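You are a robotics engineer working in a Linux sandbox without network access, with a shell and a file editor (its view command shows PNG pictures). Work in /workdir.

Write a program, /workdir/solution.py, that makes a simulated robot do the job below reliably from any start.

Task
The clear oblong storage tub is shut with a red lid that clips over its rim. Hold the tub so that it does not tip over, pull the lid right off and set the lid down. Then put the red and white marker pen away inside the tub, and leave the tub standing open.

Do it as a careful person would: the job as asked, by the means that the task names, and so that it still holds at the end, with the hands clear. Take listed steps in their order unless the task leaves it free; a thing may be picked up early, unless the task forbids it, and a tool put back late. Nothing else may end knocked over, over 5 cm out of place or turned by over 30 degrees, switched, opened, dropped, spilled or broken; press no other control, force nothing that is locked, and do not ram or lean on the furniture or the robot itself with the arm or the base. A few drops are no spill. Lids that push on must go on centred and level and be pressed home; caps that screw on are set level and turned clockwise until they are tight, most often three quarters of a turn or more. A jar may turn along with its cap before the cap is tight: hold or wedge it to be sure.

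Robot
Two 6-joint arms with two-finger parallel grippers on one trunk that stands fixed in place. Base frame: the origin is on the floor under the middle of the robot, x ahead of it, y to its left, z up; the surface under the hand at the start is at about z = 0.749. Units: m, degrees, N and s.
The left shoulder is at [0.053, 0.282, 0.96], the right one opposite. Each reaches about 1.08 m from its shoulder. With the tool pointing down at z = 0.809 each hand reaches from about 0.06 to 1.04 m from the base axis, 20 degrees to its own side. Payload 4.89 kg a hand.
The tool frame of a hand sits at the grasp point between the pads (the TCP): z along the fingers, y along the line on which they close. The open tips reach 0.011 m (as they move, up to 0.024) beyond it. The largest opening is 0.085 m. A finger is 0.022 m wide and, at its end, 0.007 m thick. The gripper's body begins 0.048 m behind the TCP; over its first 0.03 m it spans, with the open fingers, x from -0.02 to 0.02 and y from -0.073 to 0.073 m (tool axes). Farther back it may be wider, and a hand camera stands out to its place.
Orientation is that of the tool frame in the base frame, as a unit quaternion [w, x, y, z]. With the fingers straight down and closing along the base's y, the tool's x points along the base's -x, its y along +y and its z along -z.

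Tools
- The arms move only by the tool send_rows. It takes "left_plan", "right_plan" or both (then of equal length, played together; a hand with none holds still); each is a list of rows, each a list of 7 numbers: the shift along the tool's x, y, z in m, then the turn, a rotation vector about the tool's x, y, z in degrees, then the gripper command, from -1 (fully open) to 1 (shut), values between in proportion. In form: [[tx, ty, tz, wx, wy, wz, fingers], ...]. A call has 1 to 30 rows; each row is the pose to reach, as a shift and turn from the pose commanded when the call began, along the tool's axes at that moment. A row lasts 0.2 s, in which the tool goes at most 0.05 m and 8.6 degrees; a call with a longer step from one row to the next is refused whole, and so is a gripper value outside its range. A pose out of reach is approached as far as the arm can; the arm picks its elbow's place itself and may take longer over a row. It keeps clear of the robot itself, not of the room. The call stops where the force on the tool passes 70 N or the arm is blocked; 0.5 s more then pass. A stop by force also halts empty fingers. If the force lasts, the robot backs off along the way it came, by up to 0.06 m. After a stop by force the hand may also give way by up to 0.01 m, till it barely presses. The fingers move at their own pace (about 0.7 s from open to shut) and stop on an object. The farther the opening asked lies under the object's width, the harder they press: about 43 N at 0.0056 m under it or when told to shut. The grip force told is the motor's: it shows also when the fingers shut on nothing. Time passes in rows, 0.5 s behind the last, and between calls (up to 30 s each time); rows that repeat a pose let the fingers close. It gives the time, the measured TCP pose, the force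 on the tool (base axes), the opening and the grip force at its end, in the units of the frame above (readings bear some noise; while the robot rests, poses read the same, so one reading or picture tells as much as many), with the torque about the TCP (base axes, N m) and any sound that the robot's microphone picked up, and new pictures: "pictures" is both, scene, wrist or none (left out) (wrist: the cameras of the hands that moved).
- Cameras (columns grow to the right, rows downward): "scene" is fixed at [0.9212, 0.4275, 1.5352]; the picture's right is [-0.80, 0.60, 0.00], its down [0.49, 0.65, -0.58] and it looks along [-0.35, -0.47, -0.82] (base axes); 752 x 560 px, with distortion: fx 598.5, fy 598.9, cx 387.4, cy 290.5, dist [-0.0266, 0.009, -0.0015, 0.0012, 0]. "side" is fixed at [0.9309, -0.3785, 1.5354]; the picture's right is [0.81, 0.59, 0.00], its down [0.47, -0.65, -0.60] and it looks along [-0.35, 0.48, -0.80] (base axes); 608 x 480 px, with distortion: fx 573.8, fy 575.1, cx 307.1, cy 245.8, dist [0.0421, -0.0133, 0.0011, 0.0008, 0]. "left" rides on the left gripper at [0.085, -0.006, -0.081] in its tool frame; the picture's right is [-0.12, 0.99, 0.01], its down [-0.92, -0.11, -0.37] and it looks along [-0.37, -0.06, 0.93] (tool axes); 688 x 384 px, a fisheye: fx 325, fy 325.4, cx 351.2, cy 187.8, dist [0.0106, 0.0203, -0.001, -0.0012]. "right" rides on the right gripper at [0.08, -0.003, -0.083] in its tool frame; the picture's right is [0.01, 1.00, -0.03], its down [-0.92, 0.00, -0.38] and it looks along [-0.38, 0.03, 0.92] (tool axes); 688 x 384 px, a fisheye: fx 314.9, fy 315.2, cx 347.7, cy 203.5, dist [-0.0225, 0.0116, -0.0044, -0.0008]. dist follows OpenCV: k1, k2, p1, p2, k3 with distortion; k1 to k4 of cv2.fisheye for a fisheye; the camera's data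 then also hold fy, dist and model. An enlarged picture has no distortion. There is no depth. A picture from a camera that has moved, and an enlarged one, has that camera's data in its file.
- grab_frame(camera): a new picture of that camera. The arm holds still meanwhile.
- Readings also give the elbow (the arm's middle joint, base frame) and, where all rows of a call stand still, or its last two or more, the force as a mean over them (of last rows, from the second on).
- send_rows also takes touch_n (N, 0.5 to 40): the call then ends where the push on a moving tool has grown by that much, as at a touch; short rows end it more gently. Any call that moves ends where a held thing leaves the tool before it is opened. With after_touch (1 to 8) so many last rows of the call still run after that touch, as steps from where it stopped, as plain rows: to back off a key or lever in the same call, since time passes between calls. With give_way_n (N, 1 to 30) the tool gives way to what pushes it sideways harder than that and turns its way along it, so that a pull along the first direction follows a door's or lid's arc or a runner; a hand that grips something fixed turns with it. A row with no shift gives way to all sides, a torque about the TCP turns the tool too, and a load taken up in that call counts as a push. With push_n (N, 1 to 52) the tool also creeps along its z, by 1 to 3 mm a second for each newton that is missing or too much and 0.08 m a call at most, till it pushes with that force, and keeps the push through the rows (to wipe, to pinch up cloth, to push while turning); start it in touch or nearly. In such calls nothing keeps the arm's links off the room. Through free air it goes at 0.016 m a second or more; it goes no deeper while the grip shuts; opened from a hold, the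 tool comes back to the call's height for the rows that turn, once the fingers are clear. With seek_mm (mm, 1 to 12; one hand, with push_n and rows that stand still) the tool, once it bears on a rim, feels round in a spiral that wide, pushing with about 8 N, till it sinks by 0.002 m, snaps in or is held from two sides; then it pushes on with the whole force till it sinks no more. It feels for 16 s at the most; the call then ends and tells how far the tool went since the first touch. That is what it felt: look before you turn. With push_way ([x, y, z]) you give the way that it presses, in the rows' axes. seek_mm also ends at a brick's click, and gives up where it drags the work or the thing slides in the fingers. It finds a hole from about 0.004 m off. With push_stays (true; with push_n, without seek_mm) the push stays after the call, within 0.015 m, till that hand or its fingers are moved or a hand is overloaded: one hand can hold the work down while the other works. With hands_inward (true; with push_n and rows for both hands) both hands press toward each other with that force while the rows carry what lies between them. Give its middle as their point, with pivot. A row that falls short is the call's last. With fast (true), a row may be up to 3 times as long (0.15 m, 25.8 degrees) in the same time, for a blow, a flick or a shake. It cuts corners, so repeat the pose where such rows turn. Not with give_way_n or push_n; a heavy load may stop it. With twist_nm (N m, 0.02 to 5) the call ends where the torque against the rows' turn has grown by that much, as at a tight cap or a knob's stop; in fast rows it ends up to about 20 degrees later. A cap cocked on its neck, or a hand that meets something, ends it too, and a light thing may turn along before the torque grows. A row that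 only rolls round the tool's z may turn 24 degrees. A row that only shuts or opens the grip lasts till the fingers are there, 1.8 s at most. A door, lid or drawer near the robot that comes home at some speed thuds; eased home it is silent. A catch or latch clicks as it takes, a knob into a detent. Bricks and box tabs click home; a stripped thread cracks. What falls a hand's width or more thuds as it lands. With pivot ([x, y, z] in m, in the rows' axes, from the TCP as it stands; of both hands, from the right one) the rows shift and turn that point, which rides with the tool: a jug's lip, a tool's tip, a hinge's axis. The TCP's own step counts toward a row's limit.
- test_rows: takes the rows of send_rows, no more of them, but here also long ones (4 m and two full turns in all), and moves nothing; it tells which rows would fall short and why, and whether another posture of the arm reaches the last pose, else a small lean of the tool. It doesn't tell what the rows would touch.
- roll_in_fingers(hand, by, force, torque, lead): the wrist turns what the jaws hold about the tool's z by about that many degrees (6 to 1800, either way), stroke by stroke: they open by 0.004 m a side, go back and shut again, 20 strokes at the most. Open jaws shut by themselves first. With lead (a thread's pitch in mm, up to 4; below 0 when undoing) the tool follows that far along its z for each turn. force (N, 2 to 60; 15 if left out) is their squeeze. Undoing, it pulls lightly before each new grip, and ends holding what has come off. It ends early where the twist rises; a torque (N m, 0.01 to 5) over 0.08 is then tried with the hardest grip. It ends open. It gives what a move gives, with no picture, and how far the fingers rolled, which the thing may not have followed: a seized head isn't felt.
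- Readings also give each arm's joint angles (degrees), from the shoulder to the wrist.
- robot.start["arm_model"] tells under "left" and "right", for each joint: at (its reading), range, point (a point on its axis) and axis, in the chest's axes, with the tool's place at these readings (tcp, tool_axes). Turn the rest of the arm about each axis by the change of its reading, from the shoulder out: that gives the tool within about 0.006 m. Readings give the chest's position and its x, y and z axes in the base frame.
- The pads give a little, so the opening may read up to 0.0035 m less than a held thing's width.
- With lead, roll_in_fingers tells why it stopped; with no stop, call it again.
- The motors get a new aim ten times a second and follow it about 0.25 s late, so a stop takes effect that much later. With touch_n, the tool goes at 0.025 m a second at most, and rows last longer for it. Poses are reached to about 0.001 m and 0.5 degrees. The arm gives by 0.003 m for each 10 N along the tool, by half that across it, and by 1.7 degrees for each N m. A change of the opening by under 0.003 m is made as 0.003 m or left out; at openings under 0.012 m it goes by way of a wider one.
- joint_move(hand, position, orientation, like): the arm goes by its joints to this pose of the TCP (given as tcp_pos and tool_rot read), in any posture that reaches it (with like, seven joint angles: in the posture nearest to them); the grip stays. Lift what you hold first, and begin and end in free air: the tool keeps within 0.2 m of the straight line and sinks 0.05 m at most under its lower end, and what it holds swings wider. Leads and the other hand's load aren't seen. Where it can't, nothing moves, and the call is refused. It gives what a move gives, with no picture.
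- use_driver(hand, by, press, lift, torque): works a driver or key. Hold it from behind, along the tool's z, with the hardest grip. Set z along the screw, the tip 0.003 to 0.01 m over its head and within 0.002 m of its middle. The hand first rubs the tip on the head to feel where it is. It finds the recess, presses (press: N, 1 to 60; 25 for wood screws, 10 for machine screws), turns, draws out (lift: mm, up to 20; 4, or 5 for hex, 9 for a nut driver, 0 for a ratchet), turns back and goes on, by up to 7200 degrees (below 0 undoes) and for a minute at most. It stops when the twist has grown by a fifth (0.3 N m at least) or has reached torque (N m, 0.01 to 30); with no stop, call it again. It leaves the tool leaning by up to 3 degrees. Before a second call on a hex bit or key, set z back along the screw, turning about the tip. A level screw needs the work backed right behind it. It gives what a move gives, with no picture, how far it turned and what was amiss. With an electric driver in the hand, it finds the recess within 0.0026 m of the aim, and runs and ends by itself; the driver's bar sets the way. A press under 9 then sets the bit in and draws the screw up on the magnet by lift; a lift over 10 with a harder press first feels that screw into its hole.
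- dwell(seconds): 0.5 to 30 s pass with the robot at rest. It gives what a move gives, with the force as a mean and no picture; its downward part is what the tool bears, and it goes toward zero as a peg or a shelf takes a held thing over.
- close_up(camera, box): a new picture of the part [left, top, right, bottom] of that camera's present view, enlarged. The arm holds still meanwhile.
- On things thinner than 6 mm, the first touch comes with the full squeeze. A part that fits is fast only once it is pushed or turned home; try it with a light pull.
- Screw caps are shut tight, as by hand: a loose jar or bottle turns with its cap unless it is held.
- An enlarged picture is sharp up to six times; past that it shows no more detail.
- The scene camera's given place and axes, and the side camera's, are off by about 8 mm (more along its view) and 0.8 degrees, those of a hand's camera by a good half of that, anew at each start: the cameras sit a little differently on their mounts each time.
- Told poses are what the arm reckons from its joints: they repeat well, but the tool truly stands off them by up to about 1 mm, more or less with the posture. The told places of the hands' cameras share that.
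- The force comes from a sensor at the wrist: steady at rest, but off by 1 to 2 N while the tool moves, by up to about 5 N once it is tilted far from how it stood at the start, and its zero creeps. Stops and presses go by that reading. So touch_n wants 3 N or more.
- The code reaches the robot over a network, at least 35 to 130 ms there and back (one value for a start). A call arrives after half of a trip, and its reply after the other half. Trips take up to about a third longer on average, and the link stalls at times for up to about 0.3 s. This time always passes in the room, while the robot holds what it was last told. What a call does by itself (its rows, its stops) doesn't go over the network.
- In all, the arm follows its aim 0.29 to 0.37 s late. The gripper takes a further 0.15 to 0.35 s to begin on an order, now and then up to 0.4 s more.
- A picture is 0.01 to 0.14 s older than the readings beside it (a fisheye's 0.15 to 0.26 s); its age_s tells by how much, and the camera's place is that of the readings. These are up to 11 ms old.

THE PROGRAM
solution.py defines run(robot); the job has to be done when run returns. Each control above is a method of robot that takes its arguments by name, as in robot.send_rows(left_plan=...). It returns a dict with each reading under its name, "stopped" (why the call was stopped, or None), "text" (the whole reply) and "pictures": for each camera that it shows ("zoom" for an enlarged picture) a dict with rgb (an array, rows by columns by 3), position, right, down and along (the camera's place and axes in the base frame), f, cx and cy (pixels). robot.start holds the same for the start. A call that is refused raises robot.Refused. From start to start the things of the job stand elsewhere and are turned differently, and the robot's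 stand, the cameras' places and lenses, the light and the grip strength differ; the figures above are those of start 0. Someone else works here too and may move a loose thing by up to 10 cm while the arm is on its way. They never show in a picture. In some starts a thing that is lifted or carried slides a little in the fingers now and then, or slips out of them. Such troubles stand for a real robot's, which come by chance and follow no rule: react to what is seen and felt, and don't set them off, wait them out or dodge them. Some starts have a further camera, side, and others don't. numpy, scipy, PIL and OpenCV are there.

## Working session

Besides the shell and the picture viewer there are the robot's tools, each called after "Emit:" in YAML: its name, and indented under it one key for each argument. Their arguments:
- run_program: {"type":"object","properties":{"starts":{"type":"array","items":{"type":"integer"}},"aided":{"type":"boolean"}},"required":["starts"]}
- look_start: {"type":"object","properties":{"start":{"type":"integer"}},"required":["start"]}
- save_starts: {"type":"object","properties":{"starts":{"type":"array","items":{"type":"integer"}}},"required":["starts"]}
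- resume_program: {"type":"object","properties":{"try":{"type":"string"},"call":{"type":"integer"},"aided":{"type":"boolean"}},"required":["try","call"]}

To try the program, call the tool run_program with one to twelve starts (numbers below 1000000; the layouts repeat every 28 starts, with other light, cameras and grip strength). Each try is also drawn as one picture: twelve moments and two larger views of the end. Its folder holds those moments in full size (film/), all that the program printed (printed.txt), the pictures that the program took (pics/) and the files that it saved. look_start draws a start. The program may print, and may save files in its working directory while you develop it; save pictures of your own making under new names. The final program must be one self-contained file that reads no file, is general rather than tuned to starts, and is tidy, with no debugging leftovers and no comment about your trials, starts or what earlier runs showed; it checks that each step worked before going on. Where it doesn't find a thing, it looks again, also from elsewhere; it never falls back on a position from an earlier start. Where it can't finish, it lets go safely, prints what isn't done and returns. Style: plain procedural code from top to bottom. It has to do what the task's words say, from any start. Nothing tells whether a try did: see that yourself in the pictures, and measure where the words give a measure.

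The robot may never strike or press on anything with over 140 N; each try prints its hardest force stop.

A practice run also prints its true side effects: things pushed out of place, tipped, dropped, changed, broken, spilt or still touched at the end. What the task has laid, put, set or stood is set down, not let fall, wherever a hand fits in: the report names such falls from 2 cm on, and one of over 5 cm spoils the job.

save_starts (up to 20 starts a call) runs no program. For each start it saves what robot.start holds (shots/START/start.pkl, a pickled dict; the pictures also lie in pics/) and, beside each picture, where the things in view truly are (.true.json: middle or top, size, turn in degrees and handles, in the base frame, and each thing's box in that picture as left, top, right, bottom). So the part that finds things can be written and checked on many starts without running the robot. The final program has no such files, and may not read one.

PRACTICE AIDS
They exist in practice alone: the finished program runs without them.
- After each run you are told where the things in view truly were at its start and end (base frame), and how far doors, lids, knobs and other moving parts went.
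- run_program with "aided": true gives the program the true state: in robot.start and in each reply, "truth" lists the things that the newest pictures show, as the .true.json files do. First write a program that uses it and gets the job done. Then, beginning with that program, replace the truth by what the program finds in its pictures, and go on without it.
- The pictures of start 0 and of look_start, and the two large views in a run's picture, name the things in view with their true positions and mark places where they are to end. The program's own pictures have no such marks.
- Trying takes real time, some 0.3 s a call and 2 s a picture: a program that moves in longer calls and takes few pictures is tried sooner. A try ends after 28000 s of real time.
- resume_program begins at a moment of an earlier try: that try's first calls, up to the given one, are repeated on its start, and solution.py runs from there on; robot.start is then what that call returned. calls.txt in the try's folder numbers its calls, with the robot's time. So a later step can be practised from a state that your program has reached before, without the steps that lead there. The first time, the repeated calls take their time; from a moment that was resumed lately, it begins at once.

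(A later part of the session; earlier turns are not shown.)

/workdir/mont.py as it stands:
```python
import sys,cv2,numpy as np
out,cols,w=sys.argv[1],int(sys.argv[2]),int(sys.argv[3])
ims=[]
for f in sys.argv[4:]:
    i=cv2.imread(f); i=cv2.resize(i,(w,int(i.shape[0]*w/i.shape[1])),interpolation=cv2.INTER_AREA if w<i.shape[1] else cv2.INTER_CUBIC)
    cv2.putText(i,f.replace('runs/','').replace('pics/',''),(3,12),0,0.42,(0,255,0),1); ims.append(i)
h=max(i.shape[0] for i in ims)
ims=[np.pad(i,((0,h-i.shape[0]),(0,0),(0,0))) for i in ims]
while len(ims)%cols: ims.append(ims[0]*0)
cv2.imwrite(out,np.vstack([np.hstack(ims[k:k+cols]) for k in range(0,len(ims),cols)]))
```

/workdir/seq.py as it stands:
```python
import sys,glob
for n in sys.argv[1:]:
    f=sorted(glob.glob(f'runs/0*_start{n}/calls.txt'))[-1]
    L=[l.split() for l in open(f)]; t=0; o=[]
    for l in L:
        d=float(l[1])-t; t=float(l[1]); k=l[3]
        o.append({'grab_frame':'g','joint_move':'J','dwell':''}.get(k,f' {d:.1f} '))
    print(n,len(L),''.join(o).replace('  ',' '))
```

Emit:
run_program:
  starts: [180,181,182,183,184,185,186,187,188,189,190,191]

```text
start 180: the program ran to its end; ended at 202 s after 102 calls; force stops 0; side effects: none; picture: runs/077_start180/film.png
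truly, at the start (base frame, m): trimmings tub middle [0.856, 0.216, 0.79], turned -42.0 degrees; marker pen middle [0.597, -0.089, 0.769], turned -130.0 degrees; small spray bottle trigger middle [0.806, -0.189, 0.94], turned to -0.0 degrees (shut 0.0, open 20.0); small spray bottle middle [0.833, -0.204, 0.872], turned -29.0 degrees; hand vacuum power button middle [0.604, -0.474, 0.912], slid to -0.0 (shut 0.0, open 0.002); hand vacuum middle [0.639, -0.402, 0.836], turned -116.0 degrees; box lid middle [0.946, -0.047, 0.852], turned -129.0 degrees
truly, at the end (base frame, m): trimmings tub middle [0.858, 0.217, 0.79], turned -42.0 degrees; marker pen middle [0.857, 0.215, 0.773], turned -42.0 degrees
truly, parts that move: small spray bottle trigger turns from 0 (shut) to 20 (open) degrees: -0 at the start, -0 to -0 on the way, -0 at the end; hand vacuum power button slides from 0 (shut) to 2 (open) mm: -0 at the start, -0 to -0 on the way, -0 at the end; top pedestal drawer slides from 0 (shut) to 455 (open) mm: 0 at the start, 0 to 0 on the way, 0 at the end; kitchen scale tare button slides from 0 (shut) to 2 (open) mm: -0 at the start, -0 to -0 on the way, -0 at the end; ink pad lid turns from 0 (shut) to 178 (open) degrees: -0 at the start, -0 to -0 on the way, -0 at the end
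The lid lies on the table, and the pen is inside the open tub.

start 181: the program ran to its end; ended at 175 s after 90 calls; force stops 0; side effects: none; picture: runs/077_start181/film.png
truly, at the start (base frame, m): trimmings tub middle [0.856, 0.107, 0.779], turned -45.0 degrees; marker pen middle [0.71, -0.228, 0.758], turned 72.0 degrees; small spray bottle trigger middle [0.787, -0.295, 0.929], turned to -0.0 degrees (shut 0.0, open 20.0); lid middle [0.856, 0.107, 0.809], turned -45.0 degrees; small spray bottle middle [0.812, -0.312, 0.862], turned -35.0 degrees
truly, at the end (base frame, m): trimmings tub middle [0.857, 0.107, 0.78], turned -45.0 degrees; marker pen middle [0.859, 0.107, 0.762], turned 136.0 degrees
truly, parts that move: small spray bottle trigger turns from 0 (shut) to 20 (open) degrees: -0 at the start, -0 to -0 on the way, -0 at the end; kitchen scale tare button slides from 0 (shut) to 2 (open) mm: -0 at the start, -0 to -0 on the way, -0 at the end; hand vacuum power button slides from 0 (shut) to 2 (open) mm: -0 at the start, -0 to -0 on the way, -0 at the end; ink pad lid turns from 0 (shut) to 178 (open) degrees: -0 at the start, -0 to -0 on the way, -0 at the end; top pedestal drawer slides from 0 (shut) to 455 (open) mm: 0 at the start, 0 to 0 on the way, 0 at the end
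The lid lies on the table, and the pen is inside the open tub.

start 182: the program ran to its end; ended at 234 s after 122 calls; force stops 0; side effects: none; picture: runs/077_start182/film.png
truly, at the start (base frame, m): trimmings tub middle [0.899, 0.099, 0.779], turned -38.0 degrees; marker pen middle [0.606, -0.271, 0.758], turned -173.0 degrees; small spray bottle trigger middle [0.838, -0.262, 0.929], turned to -0.0 degrees (shut 0.0, open 20.0); small spray bottle middle [0.844, -0.291, 0.861], turned -77.0 degrees; hand vacuum power button middle [0.56, -0.518, 0.901], slid to -0.0 (shut 0.0, open 0.002); box lid middle [0.927, -0.178, 0.843], turned -114.0 degrees; hand vacuum middle [0.631, -0.48, 0.825], turned -152.0 degrees; lid middle [0.899, 0.099, 0.808], turned -38.0 degrees; gift box middle [0.927, -0.178, 0.796], turned -114.0 degrees
truly, at the end (base frame, m): trimmings tub middle [0.9, 0.099, 0.779], turned -39.0 degrees; marker pen middle [0.9, 0.1, 0.763], turned -39.0 degrees
truly, parts that move: small spray bottle trigger turns from 0 (shut) to 20 (open) degrees: -0 at the start, -0 to -0 on the way, -0 at the end; hand vacuum power button slides from 0 (shut) to 2 (open) mm: -0 at the start, -0 to -0 on the way, -0 at the end; kitchen scale tare button slides from 0 (shut) to 2 (open) mm: -0 at the start, -0 to -0 on the way, -0 at the end; ink pad lid turns from 0 (shut) to 178 (open) degrees: -0 at the start, -0 to -0 on the way, -0 at the end; top pedestal drawer slides from 0 (shut) to 455 (open) mm: 0 at the start, 0 to 0 on the way, 0 at the end
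The lid lies on the table, and the pen is inside the open tub.

start 183: the program ran to its end; ended at 203 s after 106 calls; force stops 0; side effects: none; picture: runs/077_start183/film.png
truly, at the start (base frame, m): trimmings tub middle [0.853, 0.128, 0.786], turned -32.0 degrees; marker pen middle [0.75, 0.029, 0.765], turned 21.0 degrees; small spray bottle trigger middle [0.786, -0.25, 0.936], turned to -0.0 degrees (shut 0.0, open 20.0); hand vacuum power button middle [0.511, -0.497, 0.908], slid to -0.0 (shut 0.0, open 0.002); small spray bottle middle [0.802, -0.277, 0.868], turned -60.0 degrees; hand vacuum middle [0.578, -0.453, 0.832], turned -147.0 degrees; box lid middle [0.887, -0.166, 0.852], turned -112.0 degrees; lid middle [0.853, 0.128, 0.815], turned -32.0 degrees; kitchen scale tare button middle [0.762, -0.447, 0.775], slid to -0.0 (shut 0.0, open 0.002); gift box middle [0.887, -0.166, 0.804], turned -112.0 degrees
truly, at the end (base frame, m): trimmings tub middle [0.853, 0.128, 0.786], turned -32.0 degrees; marker pen middle [0.856, 0.129, 0.769], turned 147.0 degrees; hand vacuum power button middle [0.511, -0.497, 0.908], slid to -0.0 (shut 0.0, open 0.002)
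truly, parts that move: small spray bottle trigger turns from 0 (shut) to 20 (open) degrees: -0 at the start, -0 to -0 on the way, -0 at the end; hand vacuum power button slides from 0 (shut) to 2 (open) mm: -0 at the start, -0 to -0 on the way, -0 at the end; kitchen scale tare button slides from 0 (shut) to 2 (open) mm: -0 at the start, -0 to -0 on the way, -0 at the end; top pedestal drawer slides from 0 (shut) to 455 (open) mm: 0 at the start, 0 to 0 on the way, 0 at the end
The lid lies on the table, and the pen is inside the open tub.

start 184: the program ran to its end; ended at 206 s after 104 calls; force stops 0; side effects: none; picture: runs/077_start184/film.png
truly, at the start (base frame, m): trimmings tub middle [0.874, 0.176, 0.784], turned -32.0 degrees; marker pen middle [0.794, 0.018, 0.762], turned 65.0 degrees; small spray bottle trigger middle [0.761, -0.182, 0.934], turned to -0.0 degrees (shut 0.0, open 20.0); hand vacuum power button middle [0.575, -0.433, 0.905], slid to -0.0 (shut 0.0, open 0.002); small spray bottle middle [0.79, -0.191, 0.866], turned -18.0 degrees; hand vacuum middle [0.645, -0.393, 0.829], turned -151.0 degrees; box lid middle [0.913, -0.092, 0.843], turned -169.0 degrees; lid middle [0.874, 0.176, 0.813], turned -32.0 degrees; gift box middle [0.913, -0.092, 0.798], turned -169.0 degrees
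truly, at the end (base frame, m): trimmings tub middle [0.877, 0.177, 0.784], turned -33.0 degrees; marker pen middle [0.873, 0.176, 0.766], turned -33.0 degrees
truly, parts that move: small spray bottle trigger turns from 0 (shut) to 20 (open) degrees: -0 at the start, -0 to -0 on the way, -0 at the end; hand vacuum power button slides from 0 (shut) to 2 (open) mm: -0 at the start, -0 to -0 on the way, -0 at the end; top pedestal drawer slides from 0 (shut) to 455 (open) mm: 0 at the start, 0 to 0 on the way, 0 at the end; kitchen scale tare button slides from 0 (shut) to 2 (open) mm: -0 at the start, -0 to -0 on the way, -0 at the end; glue gun trigger slides from 0 (shut) to 11 (open) mm: -0 at the start, -0 to -0 on the way, -0 at the end
The lid lies on the table, and the pen is inside the open tub.

start 185: the program ran to its end; ended at 195 s after 100 calls; force stops 0; side effects: none; picture: runs/077_start185/film.png
truly, at the start (base frame, m): trimmings tub middle [0.856, 0.075, 0.771], turned -53.0 degrees; marker pen middle [0.851, -0.132, 0.75], turned 20.0 degrees; small spray bottle trigger middle [0.777, -0.295, 0.921], turned to -0.0 degrees (shut 0.0, open 20.0); small spray bottle middle [0.797, -0.319, 0.853], turned -49.0 degrees; lid middle [0.856, 0.075, 0.8], turned -53.0 degrees; box lid middle [0.891, -0.244, 0.833], turned -138.0 degrees; hand vacuum power button middle [0.487, -0.531, 0.893], slid to -0.0 (shut 0.0, open 0.002); gift box middle [0.891, -0.244, 0.787], turned -138.0 degrees; hand vacuum middle [0.559, -0.496, 0.817], turned -154.0 degrees
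truly, at the end (base frame, m): trimmings tub middle [0.857, 0.076, 0.771], turned -53.0 degrees; marker pen middle [0.855, 0.075, 0.753], turned -54.0 degrees
truly, parts that move: small spray bottle trigger turns from 0 (shut) to 20 (open) degrees: -0 at the start, -0 to -0 on the way, -0 at the end; hand vacuum power button slides from 0 (shut) to 2 (open) mm: -0 at the start, -0 to -0 on the way, -0 at the end; kitchen scale tare button slides from 0 (shut) to 2 (open) mm: -0 at the start, -0 to -0 on the way, -0 at the end; glue gun trigger slides from 0 (shut) to 11 (open) mm: -0 at the start, -0 to -0 on the way, -0 at the end; glue gun power key slides from 0 (shut) to 2 (open) mm: -0 at the start, -0 to -0 on the way, -0 at the end
The lid lies on the table, and the pen is inside the open tub.

start 186: the program ran to its end; ended at 172 s after 88 calls; force stops 0; side effects: none; picture: runs/077_start186/film.png
truly, at the start (base frame, m): trimmings tub middle [0.854, 0.123, 0.79], turned -34.0 degrees; marker pen middle [0.546, -0.183, 0.769], turned -173.0 degrees; small spray bottle trigger middle [0.735, -0.286, 0.94], turned to -0.0 degrees (shut 0.0, open 20.0); small spray bottle middle [0.757, -0.308, 0.872], turned -45.0 degrees; hand vacuum power button middle [0.545, -0.551, 0.912], slid to -0.0 (shut 0.0, open 0.002); lid middle [0.854, 0.123, 0.819], turned -34.0 degrees; box lid middle [0.886, -0.233, 0.857], turned -143.0 degrees; hand vacuum middle [0.602, -0.495, 0.836], turned -135.0 degrees; gift box middle [0.886, -0.233, 0.809], turned -143.0 degrees
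truly, at the end (base frame, m): trimmings tub middle [0.854, 0.124, 0.79], turned -34.0 degrees; marker pen middle [0.855, 0.124, 0.773], turned 147.0 degrees
truly, parts that move: small spray bottle trigger turns from 0 (shut) to 20 (open) degrees: -0 at the start, -0 to -0 on the way, -0 at the end; hand vacuum power button slides from 0 (shut) to 2 (open) mm: -0 at the start, -0 to -0 on the way, -0 at the end; kitchen scale tare button slides from 0 (shut) to 2 (open) mm: -0 at the start, -0 to -0 on the way, -0 at the end; ink pad lid turns from 0 (shut) to 178 (open) degrees: -0 at the start, -0 to -0 on the way, -0 at the end; top pedestal drawer slides from 0 (shut) to 455 (open) mm: 0 at the start, 0 to 0 on the way, 0 at the end
The lid lies on the table, and the pen is inside the open tub.

start 187: the program ran to its end; ended at 263 s after 133 calls; force stops 0; side effects: none; picture: runs/077_start187/film.png
truly, at the start (base frame, m): trimmings tub middle [0.874, 0.037, 0.77], turned -52.0 degrees; marker pen middle [0.761, -0.053, 0.749], turned 148.0 degrees; small spray bottle trigger middle [0.721, -0.278, 0.92], turned to -0.0 degrees (shut 0.0, open 20.0); small spray bottle middle [0.732, -0.306, 0.852], turned -70.0 degrees; hand vacuum power button middle [0.513, -0.57, 0.892], slid to -0.0 (shut 0.0, open 0.002); box lid middle [0.87, -0.249, 0.836], turned -110.0 degrees; hand vacuum middle [0.569, -0.512, 0.816], turned -134.0 degrees; gift box middle [0.87, -0.249, 0.788], turned -110.0 degrees
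truly, at the end (base frame, m): trimmings tub middle [0.875, 0.036, 0.77], turned -52.0 degrees; marker pen middle [0.875, 0.035, 0.753], turned -51.0 degrees
truly, parts that move: small spray bottle trigger turns from 0 (shut) to 20 (open) degrees: -0 at the start, -0 to -0 on the way, -0 at the end; hand vacuum power button slides from 0 (shut) to 2 (open) mm: -0 at the start, -0 to -0 on the way, -0 at the end; kitchen scale tare button slides from 0 (shut) to 2 (open) mm: -0 at the start, -0 to -0 on the way, -0 at the end; top pedestal drawer slides from 0 (shut) to 455 (open) mm: 0 at the start, 0 to 0 on the way, 0 at the end; ink pad lid turns from 0 (shut) to 178 (open) degrees: -0 at the start, -0 to -0 on the way, -0 at the end; glue gun power key slides from 0 (shut) to 2 (open) mm: -0 at the start, -0 to -0 on the way, -0 at the end
The lid lies on the table, and the pen is inside the open tub.

start 188: the program ran to its end; ended at 185 s after 88 calls; force stops 0; side effects: none; picture: runs/077_start188/film.png
truly, at the start (base frame, m): trimmings tub middle [0.87, 0.081, 0.789], turned -66.0 degrees; marker pen middle [0.588, -0.135, 0.767], turned -69.0 degrees; small spray bottle trigger middle [0.746, -0.285, 0.939], turned to -0.0 degrees (shut 0.0, open 20.0); small spray bottle middle [0.761, -0.312, 0.871], turned -62.0 degrees; box lid middle [0.871, -0.199, 0.851], turned -110.0 degrees; hand vacuum power button middle [0.52, -0.545, 0.91], slid to -0.0 (shut 0.0, open 0.002); gift box middle [0.871, -0.199, 0.805], turned -110.0 degrees; hand vacuum middle [0.582, -0.493, 0.834], turned -140.0 degrees; kitchen scale tare button middle [0.786, -0.519, 0.778], slid to -0.0 (shut 0.0, open 0.002); gold sequin jar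 cap middle [0.978, -0.121, 0.832], turned 166.0 degrees; gold sequin jar middle [0.978, -0.121, 0.797], turned 166.0 degrees; lid middle [0.87, 0.081, 0.818], turned -66.0 degrees; ink pad lid middle [0.677, -0.596, 0.774], turned to -0.0 degrees (shut 0.0, open 178.0); sequin dish middle [0.964, -0.407, 0.781], turned -140.0 degrees
truly, at the end (base frame, m): trimmings tub middle [0.87, 0.081, 0.789], turned -65.0 degrees; marker pen middle [0.872, 0.079, 0.772], turned 115.0 degrees
truly, parts that move: small spray bottle trigger turns from 0 (shut) to 20 (open) degrees: -0 at the start, -0 to -0 on the way, -0 at the end; hand vacuum power button slides from 0 (shut) to 2 (open) mm: -0 at the start, -0 to -0 on the way, -0 at the end; kitchen scale tare button slides from 0 (shut) to 2 (open) mm: -0 at the start, -0 to -0 on the way, -0 at the end; ink pad lid turns from 0 (shut) to 178 (open) degrees: -0 at the start, -0 to -0 on the way, -0 at the end; top pedestal drawer slides from 0 (shut) to 455 (open) mm: 0 at the start, 0 to 0 on the way, 0 at the end
The lid lies on the table, and the pen is inside the open tub.

start 189: the program ran to its end; ended at 178 s after 88 calls; force stops 0; side effects: none; picture: runs/077_start189/film.png
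truly, at the start (base frame, m): trimmings tub middle [0.85, 0.185, 0.778], turned -54.0 degrees; marker pen middle [0.743, -0.159, 0.757], turned -146.0 degrees; small spray bottle trigger middle [0.783, -0.239, 0.928], turned to -0.0 degrees (shut 0.0, open 20.0); hand vacuum power button middle [0.606, -0.489, 0.9], slid to -0.0 (shut 0.0, open 0.002); small spray bottle middle [0.812, -0.25, 0.86], turned -20.0 degrees; hand vacuum middle [0.628, -0.411, 0.824], turned -106.0 degrees; lid middle [0.85, 0.185, 0.807], turned -54.0 degrees
truly, at the end (base frame, m): trimmings tub middle [0.85, 0.185, 0.778], turned -53.0 degrees; marker pen middle [0.848, 0.183, 0.761], turned -53.0 degrees
truly, parts that move: small spray bottle trigger turns from 0 (shut) to 20 (open) degrees: -0 at the start, -0 to -0 on the way, -0 at the end; hand vacuum power button slides from 0 (shut) to 2 (open) mm: -0 at the start, -0 to -0 on the way, -0 at the end; kitchen scale tare button slides from 0 (shut) to 2 (open) mm: -0 at the start, -0 to -0 on the way, -0 at the end; top pedestal drawer slides from 0 (shut) to 455 (open) mm: 0 at the start, 0 to 0 on the way, 0 at the end
The lid lies on the table, and the pen is inside the open tub.

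start 190: the program ran to its end; ended at 171 s after 88 calls; force stops 0; side effects: none; picture: runs/077_start190/film.png
truly, at the start (base frame, m): trimmings tub middle [0.889, 0.055, 0.782], turned -51.0 degrees; marker pen middle [0.821, -0.125, 0.761], turned -175.0 degrees; small spray bottle trigger middle [0.761, -0.318, 0.932], turned to -0.0 degrees (shut 0.0, open 20.0); small spray bottle middle [0.791, -0.321, 0.865], turned -6.0 degrees; hand vacuum power button middle [0.557, -0.579, 0.904], slid to -0.0 (shut 0.0, open 0.002)
truly, at the end (base frame, m): trimmings tub middle [0.889, 0.053, 0.783], turned -51.0 degrees; marker pen middle [0.892, 0.053, 0.765], turned 129.0 degrees
truly, parts that move: small spray bottle trigger turns from 0 (shut) to 20 (open) degrees: -0 at the start, -0 to -0 on the way, -0 at the end; hand vacuum power button slides from 0 (shut) to 2 (open) mm: -0 at the start, -0 to -0 on the way, -0 at the end; kitchen scale tare button slides from 0 (shut) to 2 (open) mm: -0 at the start, -0 to -0 on the way, -0 at the end; top pedestal drawer slides from 0 (shut) to 455 (open) mm: 0 at the start, 0 to 0 on the way, 0 at the end; ink pad lid turns from 0 (shut) to 178 (open) degrees: -0 at the start, -0 to -0 on the way, -0 at the end; glue gun power key slides from 0 (shut) to 2 (open) mm: -0 at the start, -0 to -0 on the way, -0 at the end; glue gun trigger slides from 0 (shut) to 11 (open) mm: -0 at the start, -0 to -0 on the way, -0 at the end
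The lid lies on the table, and the pen is inside the open tub.

start 191: the program ran to its end; ended at 172 s after 89 calls; force stops 0; side effects: none; picture: runs/077_start191/film.png
truly, at the start (base frame, m): trimmings tub middle [0.527, 0.623, 0.779], turned 9.0 degrees; marker pen middle [0.552, 0.303, 0.757], turned -14.0 degrees; hand vacuum power button middle [0.725, -0.069, 0.9], slid to -0.0 (shut 0.0, open 0.002); lid middle [0.527, 0.623, 0.808], turned 9.0 degrees; hand vacuum middle [0.728, 0.011, 0.824], turned -92.0 degrees; small spray bottle trigger middle [0.68, 0.298, 0.929], turned to -0.0 degrees (shut 0.0, open 20.0); box lid middle [0.746, 0.437, 0.841], turned -140.0 degrees; small spray bottle middle [0.7, 0.275, 0.861], turned -49.0 degrees; gift box middle [0.746, 0.437, 0.795], turned -140.0 degrees; gold sequin jar cap middle [0.796, 0.57, 0.822], turned -77.0 degrees; kitchen scale tare button middle [0.857, 0.093, 0.767], slid to -0.0 (shut 0.0, open 0.002); ink pad lid middle [0.884, -0.024, 0.764], turned to -0.0 degrees (shut 0.0, open 178.0); gold sequin jar middle [0.797, 0.57, 0.786], turned -77.0 degrees
truly, at the end (base frame, m): trimmings tub middle [0.528, 0.623, 0.779], turned 9.0 degrees; marker pen middle [0.529, 0.622, 0.761], turned 9.0 degrees
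truly, parts that move: hand vacuum power button slides from 0 (shut) to 2 (open) mm: -0 at the start, -0 to -0 on the way, -0 at the end; small spray bottle trigger turns from 0 (shut) to 20 (open) degrees: -0 at the start, -0 to -0 on the way, -0 at the end; kitchen scale tare button slides from 0 (shut) to 2 (open) mm: -0 at the start, -0 to -0 on the way, -0 at the end; ink pad lid turns from 0 (shut) to 178 (open) degrees: -0 at the start, -0 to -0 on the way, -0 at the end; top pedestal drawer slides from 0 (shut) to 455 (open) mm: 0 at the start, 0 to 0 on the way, 0 at the end
The lid lies on the table, and the pen is inside the open tub.
```

```bash
cd /workdir && python seq.py 180 181 182 183 184 185 186 187 188 189 190 191; python mont.py m0.png 4 400 $(for n in $(seq 180 191); do ls runs/077_start$n/film/11_*; done)
```

```text
180 102 ggJJgJgJgJ 5.1 g 4.0 g 4.4 g 2.0 Jg 2.2 J 2.3 4.4 3.8 1.4 1.7 5.4 g 7.8 4.5 2.1 3.4 2.1 2.0 JgJ 1.6 1.7 3.2 2.1 JgJgJgJ 2.5 g 2.8 2.2 JgJgJgJ 2.5 g 3.9 g 2.0 6.8 5.7 g 4.2 4.6 1.4 1.7 3.0 2.1 JgJgJgJg
181 90 ggJJgJgJgJ 5.1 g 3.6 g 4.2 g 2.0 JgJ 2.3 4.3 3.6 1.3 1.7 5.3 gg 9.0 2.1 4.1 2.1 3.3 2.1 2.1 JgJ 1.8 3.1 2.1 JgJgJgJ 2.9 g 3.6 g 2.0 6.7 4.8 g 4.1 4.8 1.4 2.1 2.7 2.3 JgJgJgJgJg
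182 122 ggJJgJgJgJ 5.2 g 4.1 g 4.5 g 2.0 Jg 2.7 J 2.3 4.3 3.3 1.4 1.9 5.4 gg 7.0 4.4 2.1 3.4 2.1 2.4 JgJ 2.0 1.8 3.1 2.1 JgJgJgJ 2.5 g 2.8 2.2 JgJgJgJ 2.6 g 3.6 g 2.0 3.8 2.6 2.1 JgJgJgJ 2.5 g 3.6 g 1.8 7.1 4.9 g 4.8 4.8 1.3 1.5 2.8 2.3 JgJgJgJg
183 106 ggJJgJgJgJ 5.2 g 3.7 g 4.3 g 2.6 Jg 2.7 J 2.4 4.3 3.0 1.4 1.9 5.3 g 7.3 4.3 2.2 3.1 2.1 2.2 JgJ 1.9 1.8 3.1 2.1 JgJgJgJ 2.5 g 3.6 g 1.8 6.5 2.1 2.3 JgJgJgJ 2.7 g 4.5 g 1.9 5.4 g 4.2 4.5 1.4 1.7 2.7 2.2 JgJgJgJgg
184 104 ggJJgJgJgJ 5.2 g 4.2 g 4.4 g 2.6 Jg 3.9 J 2.3 4.5 2.8 1.3 2.0 5.4 gg 8.3 1.6 4.3 2.2 3.2 2.1 2.2 JgJ 3.2 1.8 3.1 2.2 JgJgJgJ 2.6 g 2.8 2.0 JgJgJgJ 2.6 g 3.7 g 2.1 6.8 3.8 g 4.4 4.7 1.4 1.8 2.8 2.3 JgJgJgJg
185 100 ggJJgJgJgJ 5.1 g 3.9 g 4.5 g 2.6 JgJ 2.3 4.3 3.0 1.3 1.9 5.3 g 7.0 4.4 2.1 3.1 2.1 2.1 JgJ 1.7 3.1 2.1 JgJgJgJ 2.9 g 3.2 1.9 JgJgJgJ 2.9 g 3.5 g 1.9 6.7 1.5 g 4.2 5.0 1.3 1.6 2.9 2.7 JgJgJgJg
186 88 ggJJgJgJgJ 5.1 g 3.9 g 4.4 g 2.2 Jg 2.6 J 2.3 4.3 2.9 1.3 1.7 5.3 gg 7.0 4.4 2.1 3.1 2.1 2.1 JgJ 1.9 1.7 3.1 2.1 JgJgJgJ 2.5 g 3.5 g 2.0 6.7 4.5 g 4.2 4.6 1.3 1.7 2.7 2.1 JgJgJgJg
187 133 gggggJJgJgJgJ 5.1 g 3.7 g 4.4 g 2.2 Jg 3.7 J 2.3 4.3 3.2 1.2 1.9 5.3 gggg 7.4 4.1 2.1 3.3 2.1 2.1 JgJ 2.5 1.7 3.1 2.1 JgJgJgJ 2.5 g 2.7 2.1 JgJgJgJ 2.5 g 3.7 g 1.8 7.5 3.5 5.3 1.3 1.7 3.1 2.3 JgJgJgJ 2.6 g 3.5 g 2.0 6.8 6.6 2.1 g 4.1 4.7 1.3 1.7 2.3 2.1 JgJgJgJgg
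188 88 ggJJgJgJgJ 5.3 g 4.1 g 4.4 g 2.0 JgJ 2.3 4.4 2.6 1.3 1.9 5.4 gg 8.9 3.4 4.1 2.1 3.2 2.1 2.2 JgJ 1.7 3.2 2.1 JgJgJgJ 2.7 g 3.6 g 2.0 6.8 6.8 0.9 g 4.2 4.7 1.4 1.7 2.9 2.1 JgJgJgJg
189 88 ggJJgJgJgJ 5.2 g 3.9 g 4.4 g 2.7 Jg 2.5 J 2.4 4.4 3.3 1.4 1.7 5.3 g 7.9 1.9 4.3 2.1 3.4 2.2 2.3 JgJ 1.5 1.8 3.1 2.2 JgJgJgJ 3.1 g 3.6 g 2.0 7.0 5.7 g 4.2 5.0 1.3 1.8 2.7 2.0 JgJgJgJg
190 88 ggJJgJgJgJ 5.2 g 3.8 g 4.5 g 1.9 Jg 2.9 J 2.2 4.4 3.6 1.3 1.7 5.3 g 8.2 1.5 4.2 2.2 3.3 2.1 2.1 JgJ 1.9 2.0 3.1 2.1 JgJgJgJ 2.7 g 3.6 g 1.9 6.8 1.7 g 4.4 4.7 1.3 1.7 2.7 2.4 JgJgJgJg
191 89 ggJJgJgJgJ 5.1 g 3.7 g 3.7 g 2.1 Jg 3.7 J 2.4 4.3 2.9 1.3 2.0 5.3 gg 7.1 1.6 4.2 2.1 3.3 2.2 2.1 JgJ 3.0 1.5 2.7 2.1 JgJgJgJ 2.5 g 3.6 g 1.9 6.8 2.1 g 4.2 4.5 1.4 1.5 2.7 2.3 JgJgJgJg
```

View /workdir/m0.png

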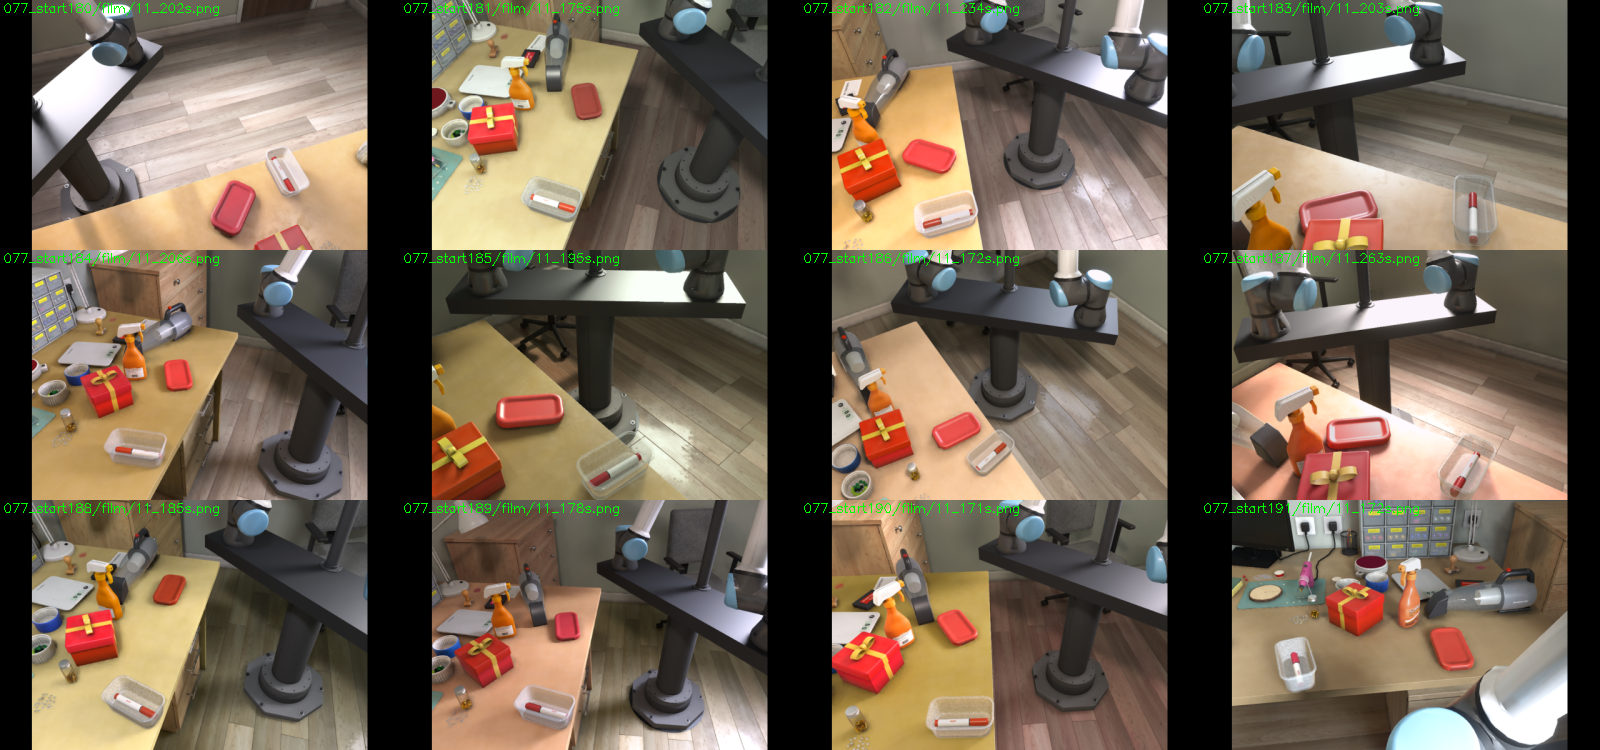

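Emit:
run_program:
  starts: [192,193,194,195,196,197,198,199,200,201,202,203]

```text
start 192: the program ran to its end; ended at 197 s after 103 calls; force stops 0; side effects: none; picture: runs/078_start192/film.png
truly, at the start (base frame, m): trimmings tub middle [0.827, 0.13, 0.782], turned -56.0 degrees; marker pen middle [0.588, -0.116, 0.761], turned -41.0 degrees; small spray bottle trigger middle [0.769, -0.26, 0.932], turned to -0.0 degrees (shut 0.0, open 20.0); lid middle [0.827, 0.13, 0.811], turned -56.0 degrees; small spray bottle middle [0.781, -0.288, 0.864], turned -66.0 degrees; hand vacuum power button middle [0.529, -0.509, 0.904], slid to -0.0 (shut 0.0, open 0.002); box lid middle [0.862, -0.173, 0.849], turned -154.0 degrees
truly, at the end (base frame, m): trimmings tub middle [0.827, 0.13, 0.782], turned -56.0 degrees; marker pen middle [0.826, 0.129, 0.765], turned -55.0 degrees
truly, parts that move: small spray bottle trigger turns from 0 (shut) to 20 (open) degrees: -0 at the start, -0 to -0 on the way, -0 at the end; hand vacuum power button slides from 0 (shut) to 2 (open) mm: -0 at the start, -0 to -0 on the way, -0 at the end; top pedestal drawer slides from 0 (shut) to 455 (open) mm: 0 at the start, 0 to 0 on the way, 0 at the end; ink pad lid turns from 0 (shut) to 178 (open) degrees: -0 at the start, -0 to -0 on the way, -0 at the end; kitchen scale tare button slides from 0 (shut) to 2 (open) mm: -0 at the start, -0 to -0 on the way, -0 at the end
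The lid lies on the table, and the pen is inside the open tub.

start 193: the program ran to its end; ended at 204 s after 104 calls; force stops 0; side effects: none; picture: runs/078_start193/film.png
truly, at the start (base frame, m): trimmings tub middle [0.853, 0.193, 0.79], turned -43.0 degrees; marker pen middle [0.735, 0.052, 0.768], turned -68.0 degrees; small spray bottle trigger middle [0.757, -0.148, 0.94], turned to -0.0 degrees (shut 0.0, open 20.0); small spray bottle middle [0.775, -0.173, 0.872], turned -55.0 degrees; hand vacuum power button middle [0.56, -0.459, 0.911], slid to -0.0 (shut 0.0, open 0.002); hand vacuum middle [0.613, -0.398, 0.835], turned -131.0 degrees; box lid middle [0.917, -0.097, 0.856], turned -141.0 degrees; lid middle [0.853, 0.193, 0.819], turned -43.0 degrees
truly, at the end (base frame, m): trimmings tub middle [0.853, 0.192, 0.79], turned -43.0 degrees; marker pen middle [0.853, 0.19, 0.773], turned -42.0 degrees
truly, parts that move: small spray bottle trigger turns from 0 (shut) to 20 (open) degrees: -0 at the start, -0 to -0 on the way, -0 at the end; hand vacuum power button slides from 0 (shut) to 2 (open) mm: -0 at the start, -0 to -0 on the way, -0 at the end; kitchen scale tare button slides from 0 (shut) to 2 (open) mm: -0 at the start, -0 to -0 on the way, -0 at the end; top pedestal drawer slides from 0 (shut) to 455 (open) mm: 0 at the start, 0 to 0 on the way, 0 at the end; glue gun trigger slides from 0 (shut) to 11 (open) mm: -0 at the start, -0 to -0 on the way, -0 at the end
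The lid lies on the table, and the pen is inside the open tub.

start 194: the program ran to its end; ended at 192 s after 99 calls; force stops 0; side effects: none; picture: runs/078_start194/film.png
truly, at the start (base frame, m): trimmings tub middle [0.836, 0.171, 0.776], turned -48.0 degrees; marker pen middle [0.805, -0.001, 0.755], turned -69.0 degrees; small spray bottle trigger middle [0.79, -0.245, 0.926], turned to -0.0 degrees (shut 0.0, open 20.0); small spray bottle middle [0.81, -0.268, 0.858], turned -49.0 degrees; lid middle [0.836, 0.171, 0.805], turned -48.0 degrees; hand vacuum power button middle [0.6, -0.516, 0.898], slid to -0.0 (shut 0.0, open 0.002); hand vacuum middle [0.651, -0.454, 0.821], turned -129.0 degrees
truly, at the end (base frame, m): trimmings tub middle [0.833, 0.174, 0.776], turned -48.0 degrees; marker pen middle [0.827, 0.171, 0.758], turned -48.0 degrees
truly, parts that move: small spray bottle trigger turns from 0 (shut) to 20 (open) degrees: -0 at the start, -0 to -0 on the way, -0 at the end; hand vacuum power button slides from 0 (shut) to 2 (open) mm: -0 at the start, -0 to -0 on the way, -0 at the end; top pedestal drawer slides from 0 (shut) to 455 (open) mm: 0 at the start, 0 to 0 on the way, 0 at the end; glue gun power key slides from 0 (shut) to 2 (open) mm: -0 at the start, -0 to -0 on the way, -0 at the end; glue gun trigger slides from 0 (shut) to 11 (open) mm: -0 at the start, -0 to -0 on the way, -0 at the end
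The lid lies on the table, and the pen is inside the open tub.

start 195: the program ran to its end; ended at 181 s after 90 calls; force stops 0; side effects: none; picture: runs/078_start195/film.png
truly, at the start (base frame, m): trimmings tub middle [0.544, 0.635, 0.779], turned -20.0 degrees; marker pen middle [0.679, 0.53, 0.758], turned 81.0 degrees; lid middle [0.544, 0.635, 0.808], turned -20.0 degrees; box lid middle [0.779, 0.426, 0.845], turned -95.0 degrees; small spray bottle trigger middle [0.746, 0.267, 0.929], turned to -0.0 degrees (shut 0.0, open 20.0); gold sequin jar cap middle [0.778, 0.565, 0.822], turned -52.0 degrees; gold sequin jar middle [0.778, 0.565, 0.787], turned -52.0 degrees; gift box middle [0.779, 0.426, 0.797], turned -95.0 degrees; hand vacuum power button middle [0.735, -0.066, 0.901], slid to -0.0 (shut 0.0, open 0.002); small spray bottle middle [0.776, 0.272, 0.861], turned 11.0 degrees
truly, at the end (base frame, m): trimmings tub middle [0.543, 0.635, 0.779], turned -20.0 degrees; marker pen middle [0.546, 0.635, 0.762], turned 159.0 degrees
truly, parts that move: small spray bottle trigger turns from 0 (shut) to 20 (open) degrees: -0 at the start, -0 to -0 on the way, -0 at the end; hand vacuum power button slides from 0 (shut) to 2 (open) mm: -0 at the start, -0 to -0 on the way, -0 at the end; kitchen scale tare button slides from 0 (shut) to 2 (open) mm: -0 at the start, -0 to -0 on the way, -0 at the end; top pedestal drawer slides from 0 (shut) to 455 (open) mm: 0 at the start, 0 to 0 on the way, 0 at the end; ink pad lid turns from 0 (shut) to 178 (open) degrees: -0 at the start, -0 to -0 on the way, -0 at the end; glue gun power key slides from 0 (shut) to 2 (open) mm: -0 at the start, -0 to -0 on the way,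 -0 at the end
The lid lies on the table, and the pen is inside the open tub.

start 196: the program ran to its end; ended at 202 s after 105 calls; force stops 0; side effects: none; picture: runs/078_start196/film.png
truly, at the start (base frame, m): trimmings tub middle [0.837, 0.156, 0.779], turned -57.0 degrees; marker pen middle [0.714, -0.175, 0.758], turned 31.0 degrees; small spray bottle trigger middle [0.765, -0.249, 0.929], turned to -0.0 degrees (shut 0.0, open 20.0); small spray bottle middle [0.789, -0.268, 0.861], turned -39.0 degrees; hand vacuum power button middle [0.529, -0.51, 0.901], slid to -0.0 (shut 0.0, open 0.002); box lid middle [0.877, -0.144, 0.838], turned -152.0 degrees; hand vacuum middle [0.568, -0.439, 0.825], turned -119.0 degrees; lid middle [0.837, 0.156, 0.808], turned -57.0 degrees
truly, at the end (base frame, m): trimmings tub middle [0.839, 0.156, 0.779], turned -57.0 degrees; marker pen middle [0.84, 0.155, 0.762], turned 123.0 degrees
truly, parts that move: small spray bottle trigger turns from 0 (shut) to 20 (open) degrees: -0 at the start, -0 to -0 on the way, -0 at the end; hand vacuum power button slides from 0 (shut) to 2 (open) mm: -0 at the start, -0 to -0 on the way, -0 at the end; kitchen scale tare button slides from 0 (shut) to 2 (open) mm: -0 at the start, -0 to -0 on the way, -0 at the end; top pedestal drawer slides from 0 (shut) to 455 (open) mm: 0 at the start, 0 to 0 on the way, 0 at the end; glue gun trigger slides from 0 (shut) to 11 (open) mm: -0 at the start, -0 to -0 on the way, -0 at the end
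The lid lies on the table, and the pen is inside the open tub.

start 197: the program ran to its end; ended at 176 s after 88 calls; force stops 0; side effects: none; picture: runs/078_start197/film.png
truly, at the start (base frame, m): trimmings tub middle [0.865, 0.086, 0.785], turned -35.0 degrees; marker pen middle [0.646, -0.158, 0.764], turned -141.0 degrees; small spray bottle trigger middle [0.82, -0.333, 0.935], turned to -0.0 degrees (shut 0.0, open 20.0); hand vacuum power button middle [0.545, -0.561, 0.907], slid to -0.0 (shut 0.0, open 0.002); small spray bottle middle [0.85, -0.334, 0.867], turned -2.0 degrees; hand vacuum middle [0.603, -0.507, 0.831], turned -137.0 degrees; box lid middle [0.895, -0.181, 0.851], turned -137.0 degrees; lid middle [0.865, 0.086, 0.814], turned -35.0 degrees; gift box middle [0.895, -0.181, 0.803], turned -137.0 degrees; kitchen scale tare button middle [0.79, -0.49, 0.774], slid to -0.0 (shut 0.0, open 0.002)
truly, at the end (base frame, m): trimmings tub middle [0.866, 0.086, 0.785], turned -35.0 degrees; marker pen middle [0.867, 0.083, 0.768], turned 146.0 degrees
truly, parts that move: small spray bottle trigger turns from 0 (shut) to 20 (open) degrees: -0 at the start, -0 to -0 on the way, -0 at the end; hand vacuum power button slides from 0 (shut) to 2 (open) mm: -0 at the start, -0 to -0 on the way, -0 at the end; kitchen scale tare button slides from 0 (shut) to 2 (open) mm: -0 at the start, -0 to -0 on the way, -0 at the end; top pedestal drawer slides from 0 (shut) to 455 (open) mm: 0 at the start, 0 to 0 on the way, 0 at the end
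The lid lies on the table, and the pen is inside the open tub.

start 198: the program ran to its end; ended at 172 s after 87 calls; force stops 0; side effects: none; picture: runs/078_start198/film.png
truly, at the start (base frame, m): trimmings tub middle [0.863, 0.267, 0.786], turned -57.0 degrees; marker pen middle [0.773, 0.077, 0.765], turned -112.0 degrees; small spray bottle trigger middle [0.819, -0.095, 0.936], turned to -0.0 degrees (shut 0.0, open 20.0); small spray bottle middle [0.84, -0.118, 0.868], turned -47.0 degrees; hand vacuum power button middle [0.635, -0.431, 0.908], slid to -0.0 (shut 0.0, open 0.002); hand vacuum middle [0.685, -0.369, 0.832], turned -129.0 degrees
truly, at the end (base frame, m): trimmings tub middle [0.863, 0.267, 0.786], turned -56.0 degrees; marker pen middle [0.862, 0.267, 0.769], turned -56.0 degrees
truly, parts that move: small spray bottle trigger turns from 0 (shut) to 20 (open) degrees: -0 at the start, -0 to -0 on the way, -0 at the end; hand vacuum power button slides from 0 (shut) to 2 (open) mm: -0 at the start, -0 to -0 on the way, -0 at the end; top pedestal drawer slides from 0 (shut) to 455 (open) mm: 0 at the start, 0 to 0 on the way, 0 at the end
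The lid lies on the table, and the pen is inside the open tub.

start 199: the program ran to its end; ended at 200 s after 103 calls; force stops 0; side effects: none; picture: runs/078_start199/film.png
truly, at the start (base frame, m): trimmings tub middle [0.817, 0.216, 0.787], turned -47.0 degrees; marker pen middle [0.529, -0.155, 0.766], turned -80.0 degrees; small spray bottle trigger middle [0.805, -0.169, 0.937], turned to -0.0 degrees (shut 0.0, open 20.0); hand vacuum power button middle [0.55, -0.4, 0.909], slid to -0.0 (shut 0.0, open 0.002); small spray bottle middle [0.82, -0.196, 0.869], turned -62.0 degrees; hand vacuum middle [0.62, -0.36, 0.833], turned -150.0 degrees; box lid middle [0.867, -0.059, 0.851], turned -140.0 degrees; gift box middle [0.867, -0.059, 0.804], turned -140.0 degrees; lid middle [0.817, 0.216, 0.816], turned -47.0 degrees; kitchen scale tare button middle [0.822, -0.393, 0.776], slid to -0.0 (shut 0.0, open 0.002)
truly, at the end (base frame, m): trimmings tub middle [0.817, 0.217, 0.787], turned -46.0 degrees; marker pen middle [0.816, 0.217, 0.77], turned -46.0 degrees
truly, parts that move: small spray bottle trigger turns from 0 (shut) to 20 (open) degrees: -0 at the start, -0 to -0 on the way, -0 at the end; hand vacuum power button slides from 0 (shut) to 2 (open) mm: -0 at the start, -0 to -0 on the way, -0 at the end; kitchen scale tare button slides from 0 (shut) to 2 (open) mm: -0 at the start, -0 to -0 on the way, -0 at the end; ink pad lid turns from 0 (shut) to 178 (open) degrees: -0 at the start, -0 to -0 on the way, -0 at the end; top pedestal drawer slides from 0 (shut) to 455 (open) mm: 0 at the start, 0 to 0 on the way, 0 at the end
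The lid lies on the table, and the pen is inside the open tub.

start 200: the program ran to its end; ended at 200 s after 104 calls; force stops 0; side effects: none; picture: runs/078_start200/film.png
truly, at the start (base frame, m): trimmings tub middle [0.873, 0.081, 0.779], turned -50.0 degrees; marker pen middle [0.754, -0.098, 0.758], turned 5.0 degrees; small spray bottle trigger middle [0.721, -0.29, 0.929], turned to -0.0 degrees (shut 0.0, open 20.0); small spray bottle middle [0.742, -0.312, 0.861], turned -46.0 degrees; hand vacuum power button middle [0.512, -0.552, 0.901], slid to -0.0 (shut 0.0, open 0.002); box lid middle [0.881, -0.229, 0.842], turned -118.0 degrees
truly, at the end (base frame, m): trimmings tub middle [0.873, 0.081, 0.779], turned -50.0 degrees; marker pen middle [0.868, 0.075, 0.761], turned -52.0 degrees
truly, parts that move: small spray bottle trigger turns from 0 (shut) to 20 (open) degrees: -0 at the start, -0 to -0 on the way, -0 at the end; hand vacuum power button slides from 0 (shut) to 2 (open) mm: -0 at the start, -0 to -0 on the way, -0 at the end; kitchen scale tare button slides from 0 (shut) to 2 (open) mm: -0 at the start, -0 to -0 on the way, -0 at the end; ink pad lid turns from 0 (shut) to 178 (open) degrees: -0 at the start, -0 to -0 on the way, -0 at the end; glue gun power key slides from 0 (shut) to 2 (open) mm: -0 at the start, -0 to -0 on the way, -0 at the end; glue gun trigger slides from 0 (shut) to 11 (open) mm: -0 at the start, -0 to -0 on the way, -0 at the end
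The lid lies on the table, and the pen is inside the open tub.

start 201: the program ran to its end; ended at 172 s after 91 calls; force stops 0; side effects: none; picture: runs/078_start201/film.png
truly, at the start (base frame, m): trimmings tub middle [0.851, 0.104, 0.776], turned -55.0 degrees; marker pen middle [0.639, -0.099, 0.755], turned -84.0 degrees; small spray bottle trigger middle [0.779, -0.252, 0.926], turned to -0.0 degrees (shut 0.0, open 20.0); small spray bottle middle [0.777, -0.282, 0.858], turned -92.0 degrees; box lid middle [0.879, -0.185, 0.839], turned -127.0 degrees; gift box middle [0.879, -0.185, 0.792], turned -127.0 degrees; lid middle [0.851, 0.104, 0.805], turned -55.0 degrees; hand vacuum power button middle [0.542, -0.55, 0.898], slid to -0.0 (shut 0.0, open 0.002); hand vacuum middle [0.598, -0.493, 0.822], turned -134.0 degrees; kitchen scale tare button middle [0.78, -0.473, 0.765], slid to -0.0 (shut 0.0, open 0.002); gold sequin jar cap middle [0.989, -0.117, 0.819], turned -90.0 degrees; gold sequin jar middle [0.989, -0.117, 0.784], turned -90.0 degrees
truly, at the end (base frame, m): trimmings tub middle [0.85, 0.103, 0.776], turned -55.0 degrees; marker pen middle [0.849, 0.102, 0.759], turned -55.0 degrees
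truly, parts that move: small spray bottle trigger turns from 0 (shut) to 20 (open) degrees: -0 at the start, -0 to -0 on the way, -0 at the end; hand vacuum power button slides from 0 (shut) to 2 (open) mm: -0 at the start, -0 to -0 on the way, -0 at the end; kitchen scale tare button slides from 0 (shut) to 2 (open) mm: -0 at the start, -0 to -0 on the way, -0 at the end
The lid lies on the table, and the pen is inside the open tub.

start 202: the program ran to its end; ended at 178 s after 88 calls; force stops 0; side effects: none; picture: runs/078_start202/film.png
truly, at the start (base frame, m): trimmings tub middle [0.81, 0.124, 0.778], turned -59.0 degrees; marker pen middle [0.545, -0.082, 0.757], turned -164.0 degrees; small spray bottle trigger middle [0.7, -0.276, 0.928], turned to -0.0 degrees (shut 0.0, open 20.0); small spray bottle middle [0.695, -0.306, 0.86], turned -101.0 degrees; box lid middle [0.848, -0.209, 0.843], turned -122.0 degrees; lid middle [0.81, 0.124, 0.807], turned -59.0 degrees
truly, at the end (base frame, m): trimmings tub middle [0.809, 0.124, 0.778], turned -59.0 degrees; marker pen middle [0.81, 0.123, 0.761], turned 121.0 degrees
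truly, parts that move: small spray bottle trigger turns from 0 (shut) to 20 (open) degrees: -0 at the start, -0 to -0 on the way, -0 at the end; hand vacuum power button slides from 0 (shut) to 2 (open) mm: -0 at the start, -0 to -0 on the way, -0 at the end; top pedestal drawer slides from 0 (shut) to 455 (open) mm: 0 at the start, 0 to 0 on the way, 0 at the end; ink pad lid turns from 0 (shut) to 178 (open) degrees: -0 at the start, -0 to -0 on the way, -0 at the end; glue gun trigger slides from 0 (shut) to 11 (open) mm: -0 at the start, -0 to -0 on the way, -0 at the end
The lid lies on the table, and the pen is inside the open tub.

start 203: the program ran to its end; ended at 195 s after 103 calls; force stops 0; side effects: none; picture: runs/078_start203/film.png
truly, at the start (base frame, m): trimmings tub middle [0.874, 0.157, 0.783], turned -25.0 degrees; marker pen middle [0.784, -0.026, 0.762], turned 140.0 degrees; small spray bottle trigger middle [0.809, -0.214, 0.933], turned to -0.0 degrees (shut 0.0, open 20.0); small spray bottle middle [0.83, -0.236, 0.866], turned -45.0 degrees; hand vacuum power button middle [0.634, -0.52, 0.905], slid to -0.0 (shut 0.0, open 0.002); lid middle [0.874, 0.157, 0.813], turned -25.0 degrees
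truly, at the end (base frame, m): trimmings tub middle [0.874, 0.158, 0.784], turned -25.0 degrees; marker pen middle [0.875, 0.156, 0.767], turned 155.0 degrees
truly, parts that move: small spray bottle trigger turns from 0 (shut) to 20 (open) degrees: -0 at the start, -0 to -0 on the way, -0 at the end; hand vacuum power button slides from 0 (shut) to 2 (open) mm: -0 at the start, -0 to -0 on the way, -0 at the end; top pedestal drawer slides from 0 (shut) to 455 (open) mm: 0 at the start, 0 to 0 on the way, 0 at the end
The lid lies on the table, and the pen is inside the open tub.
```

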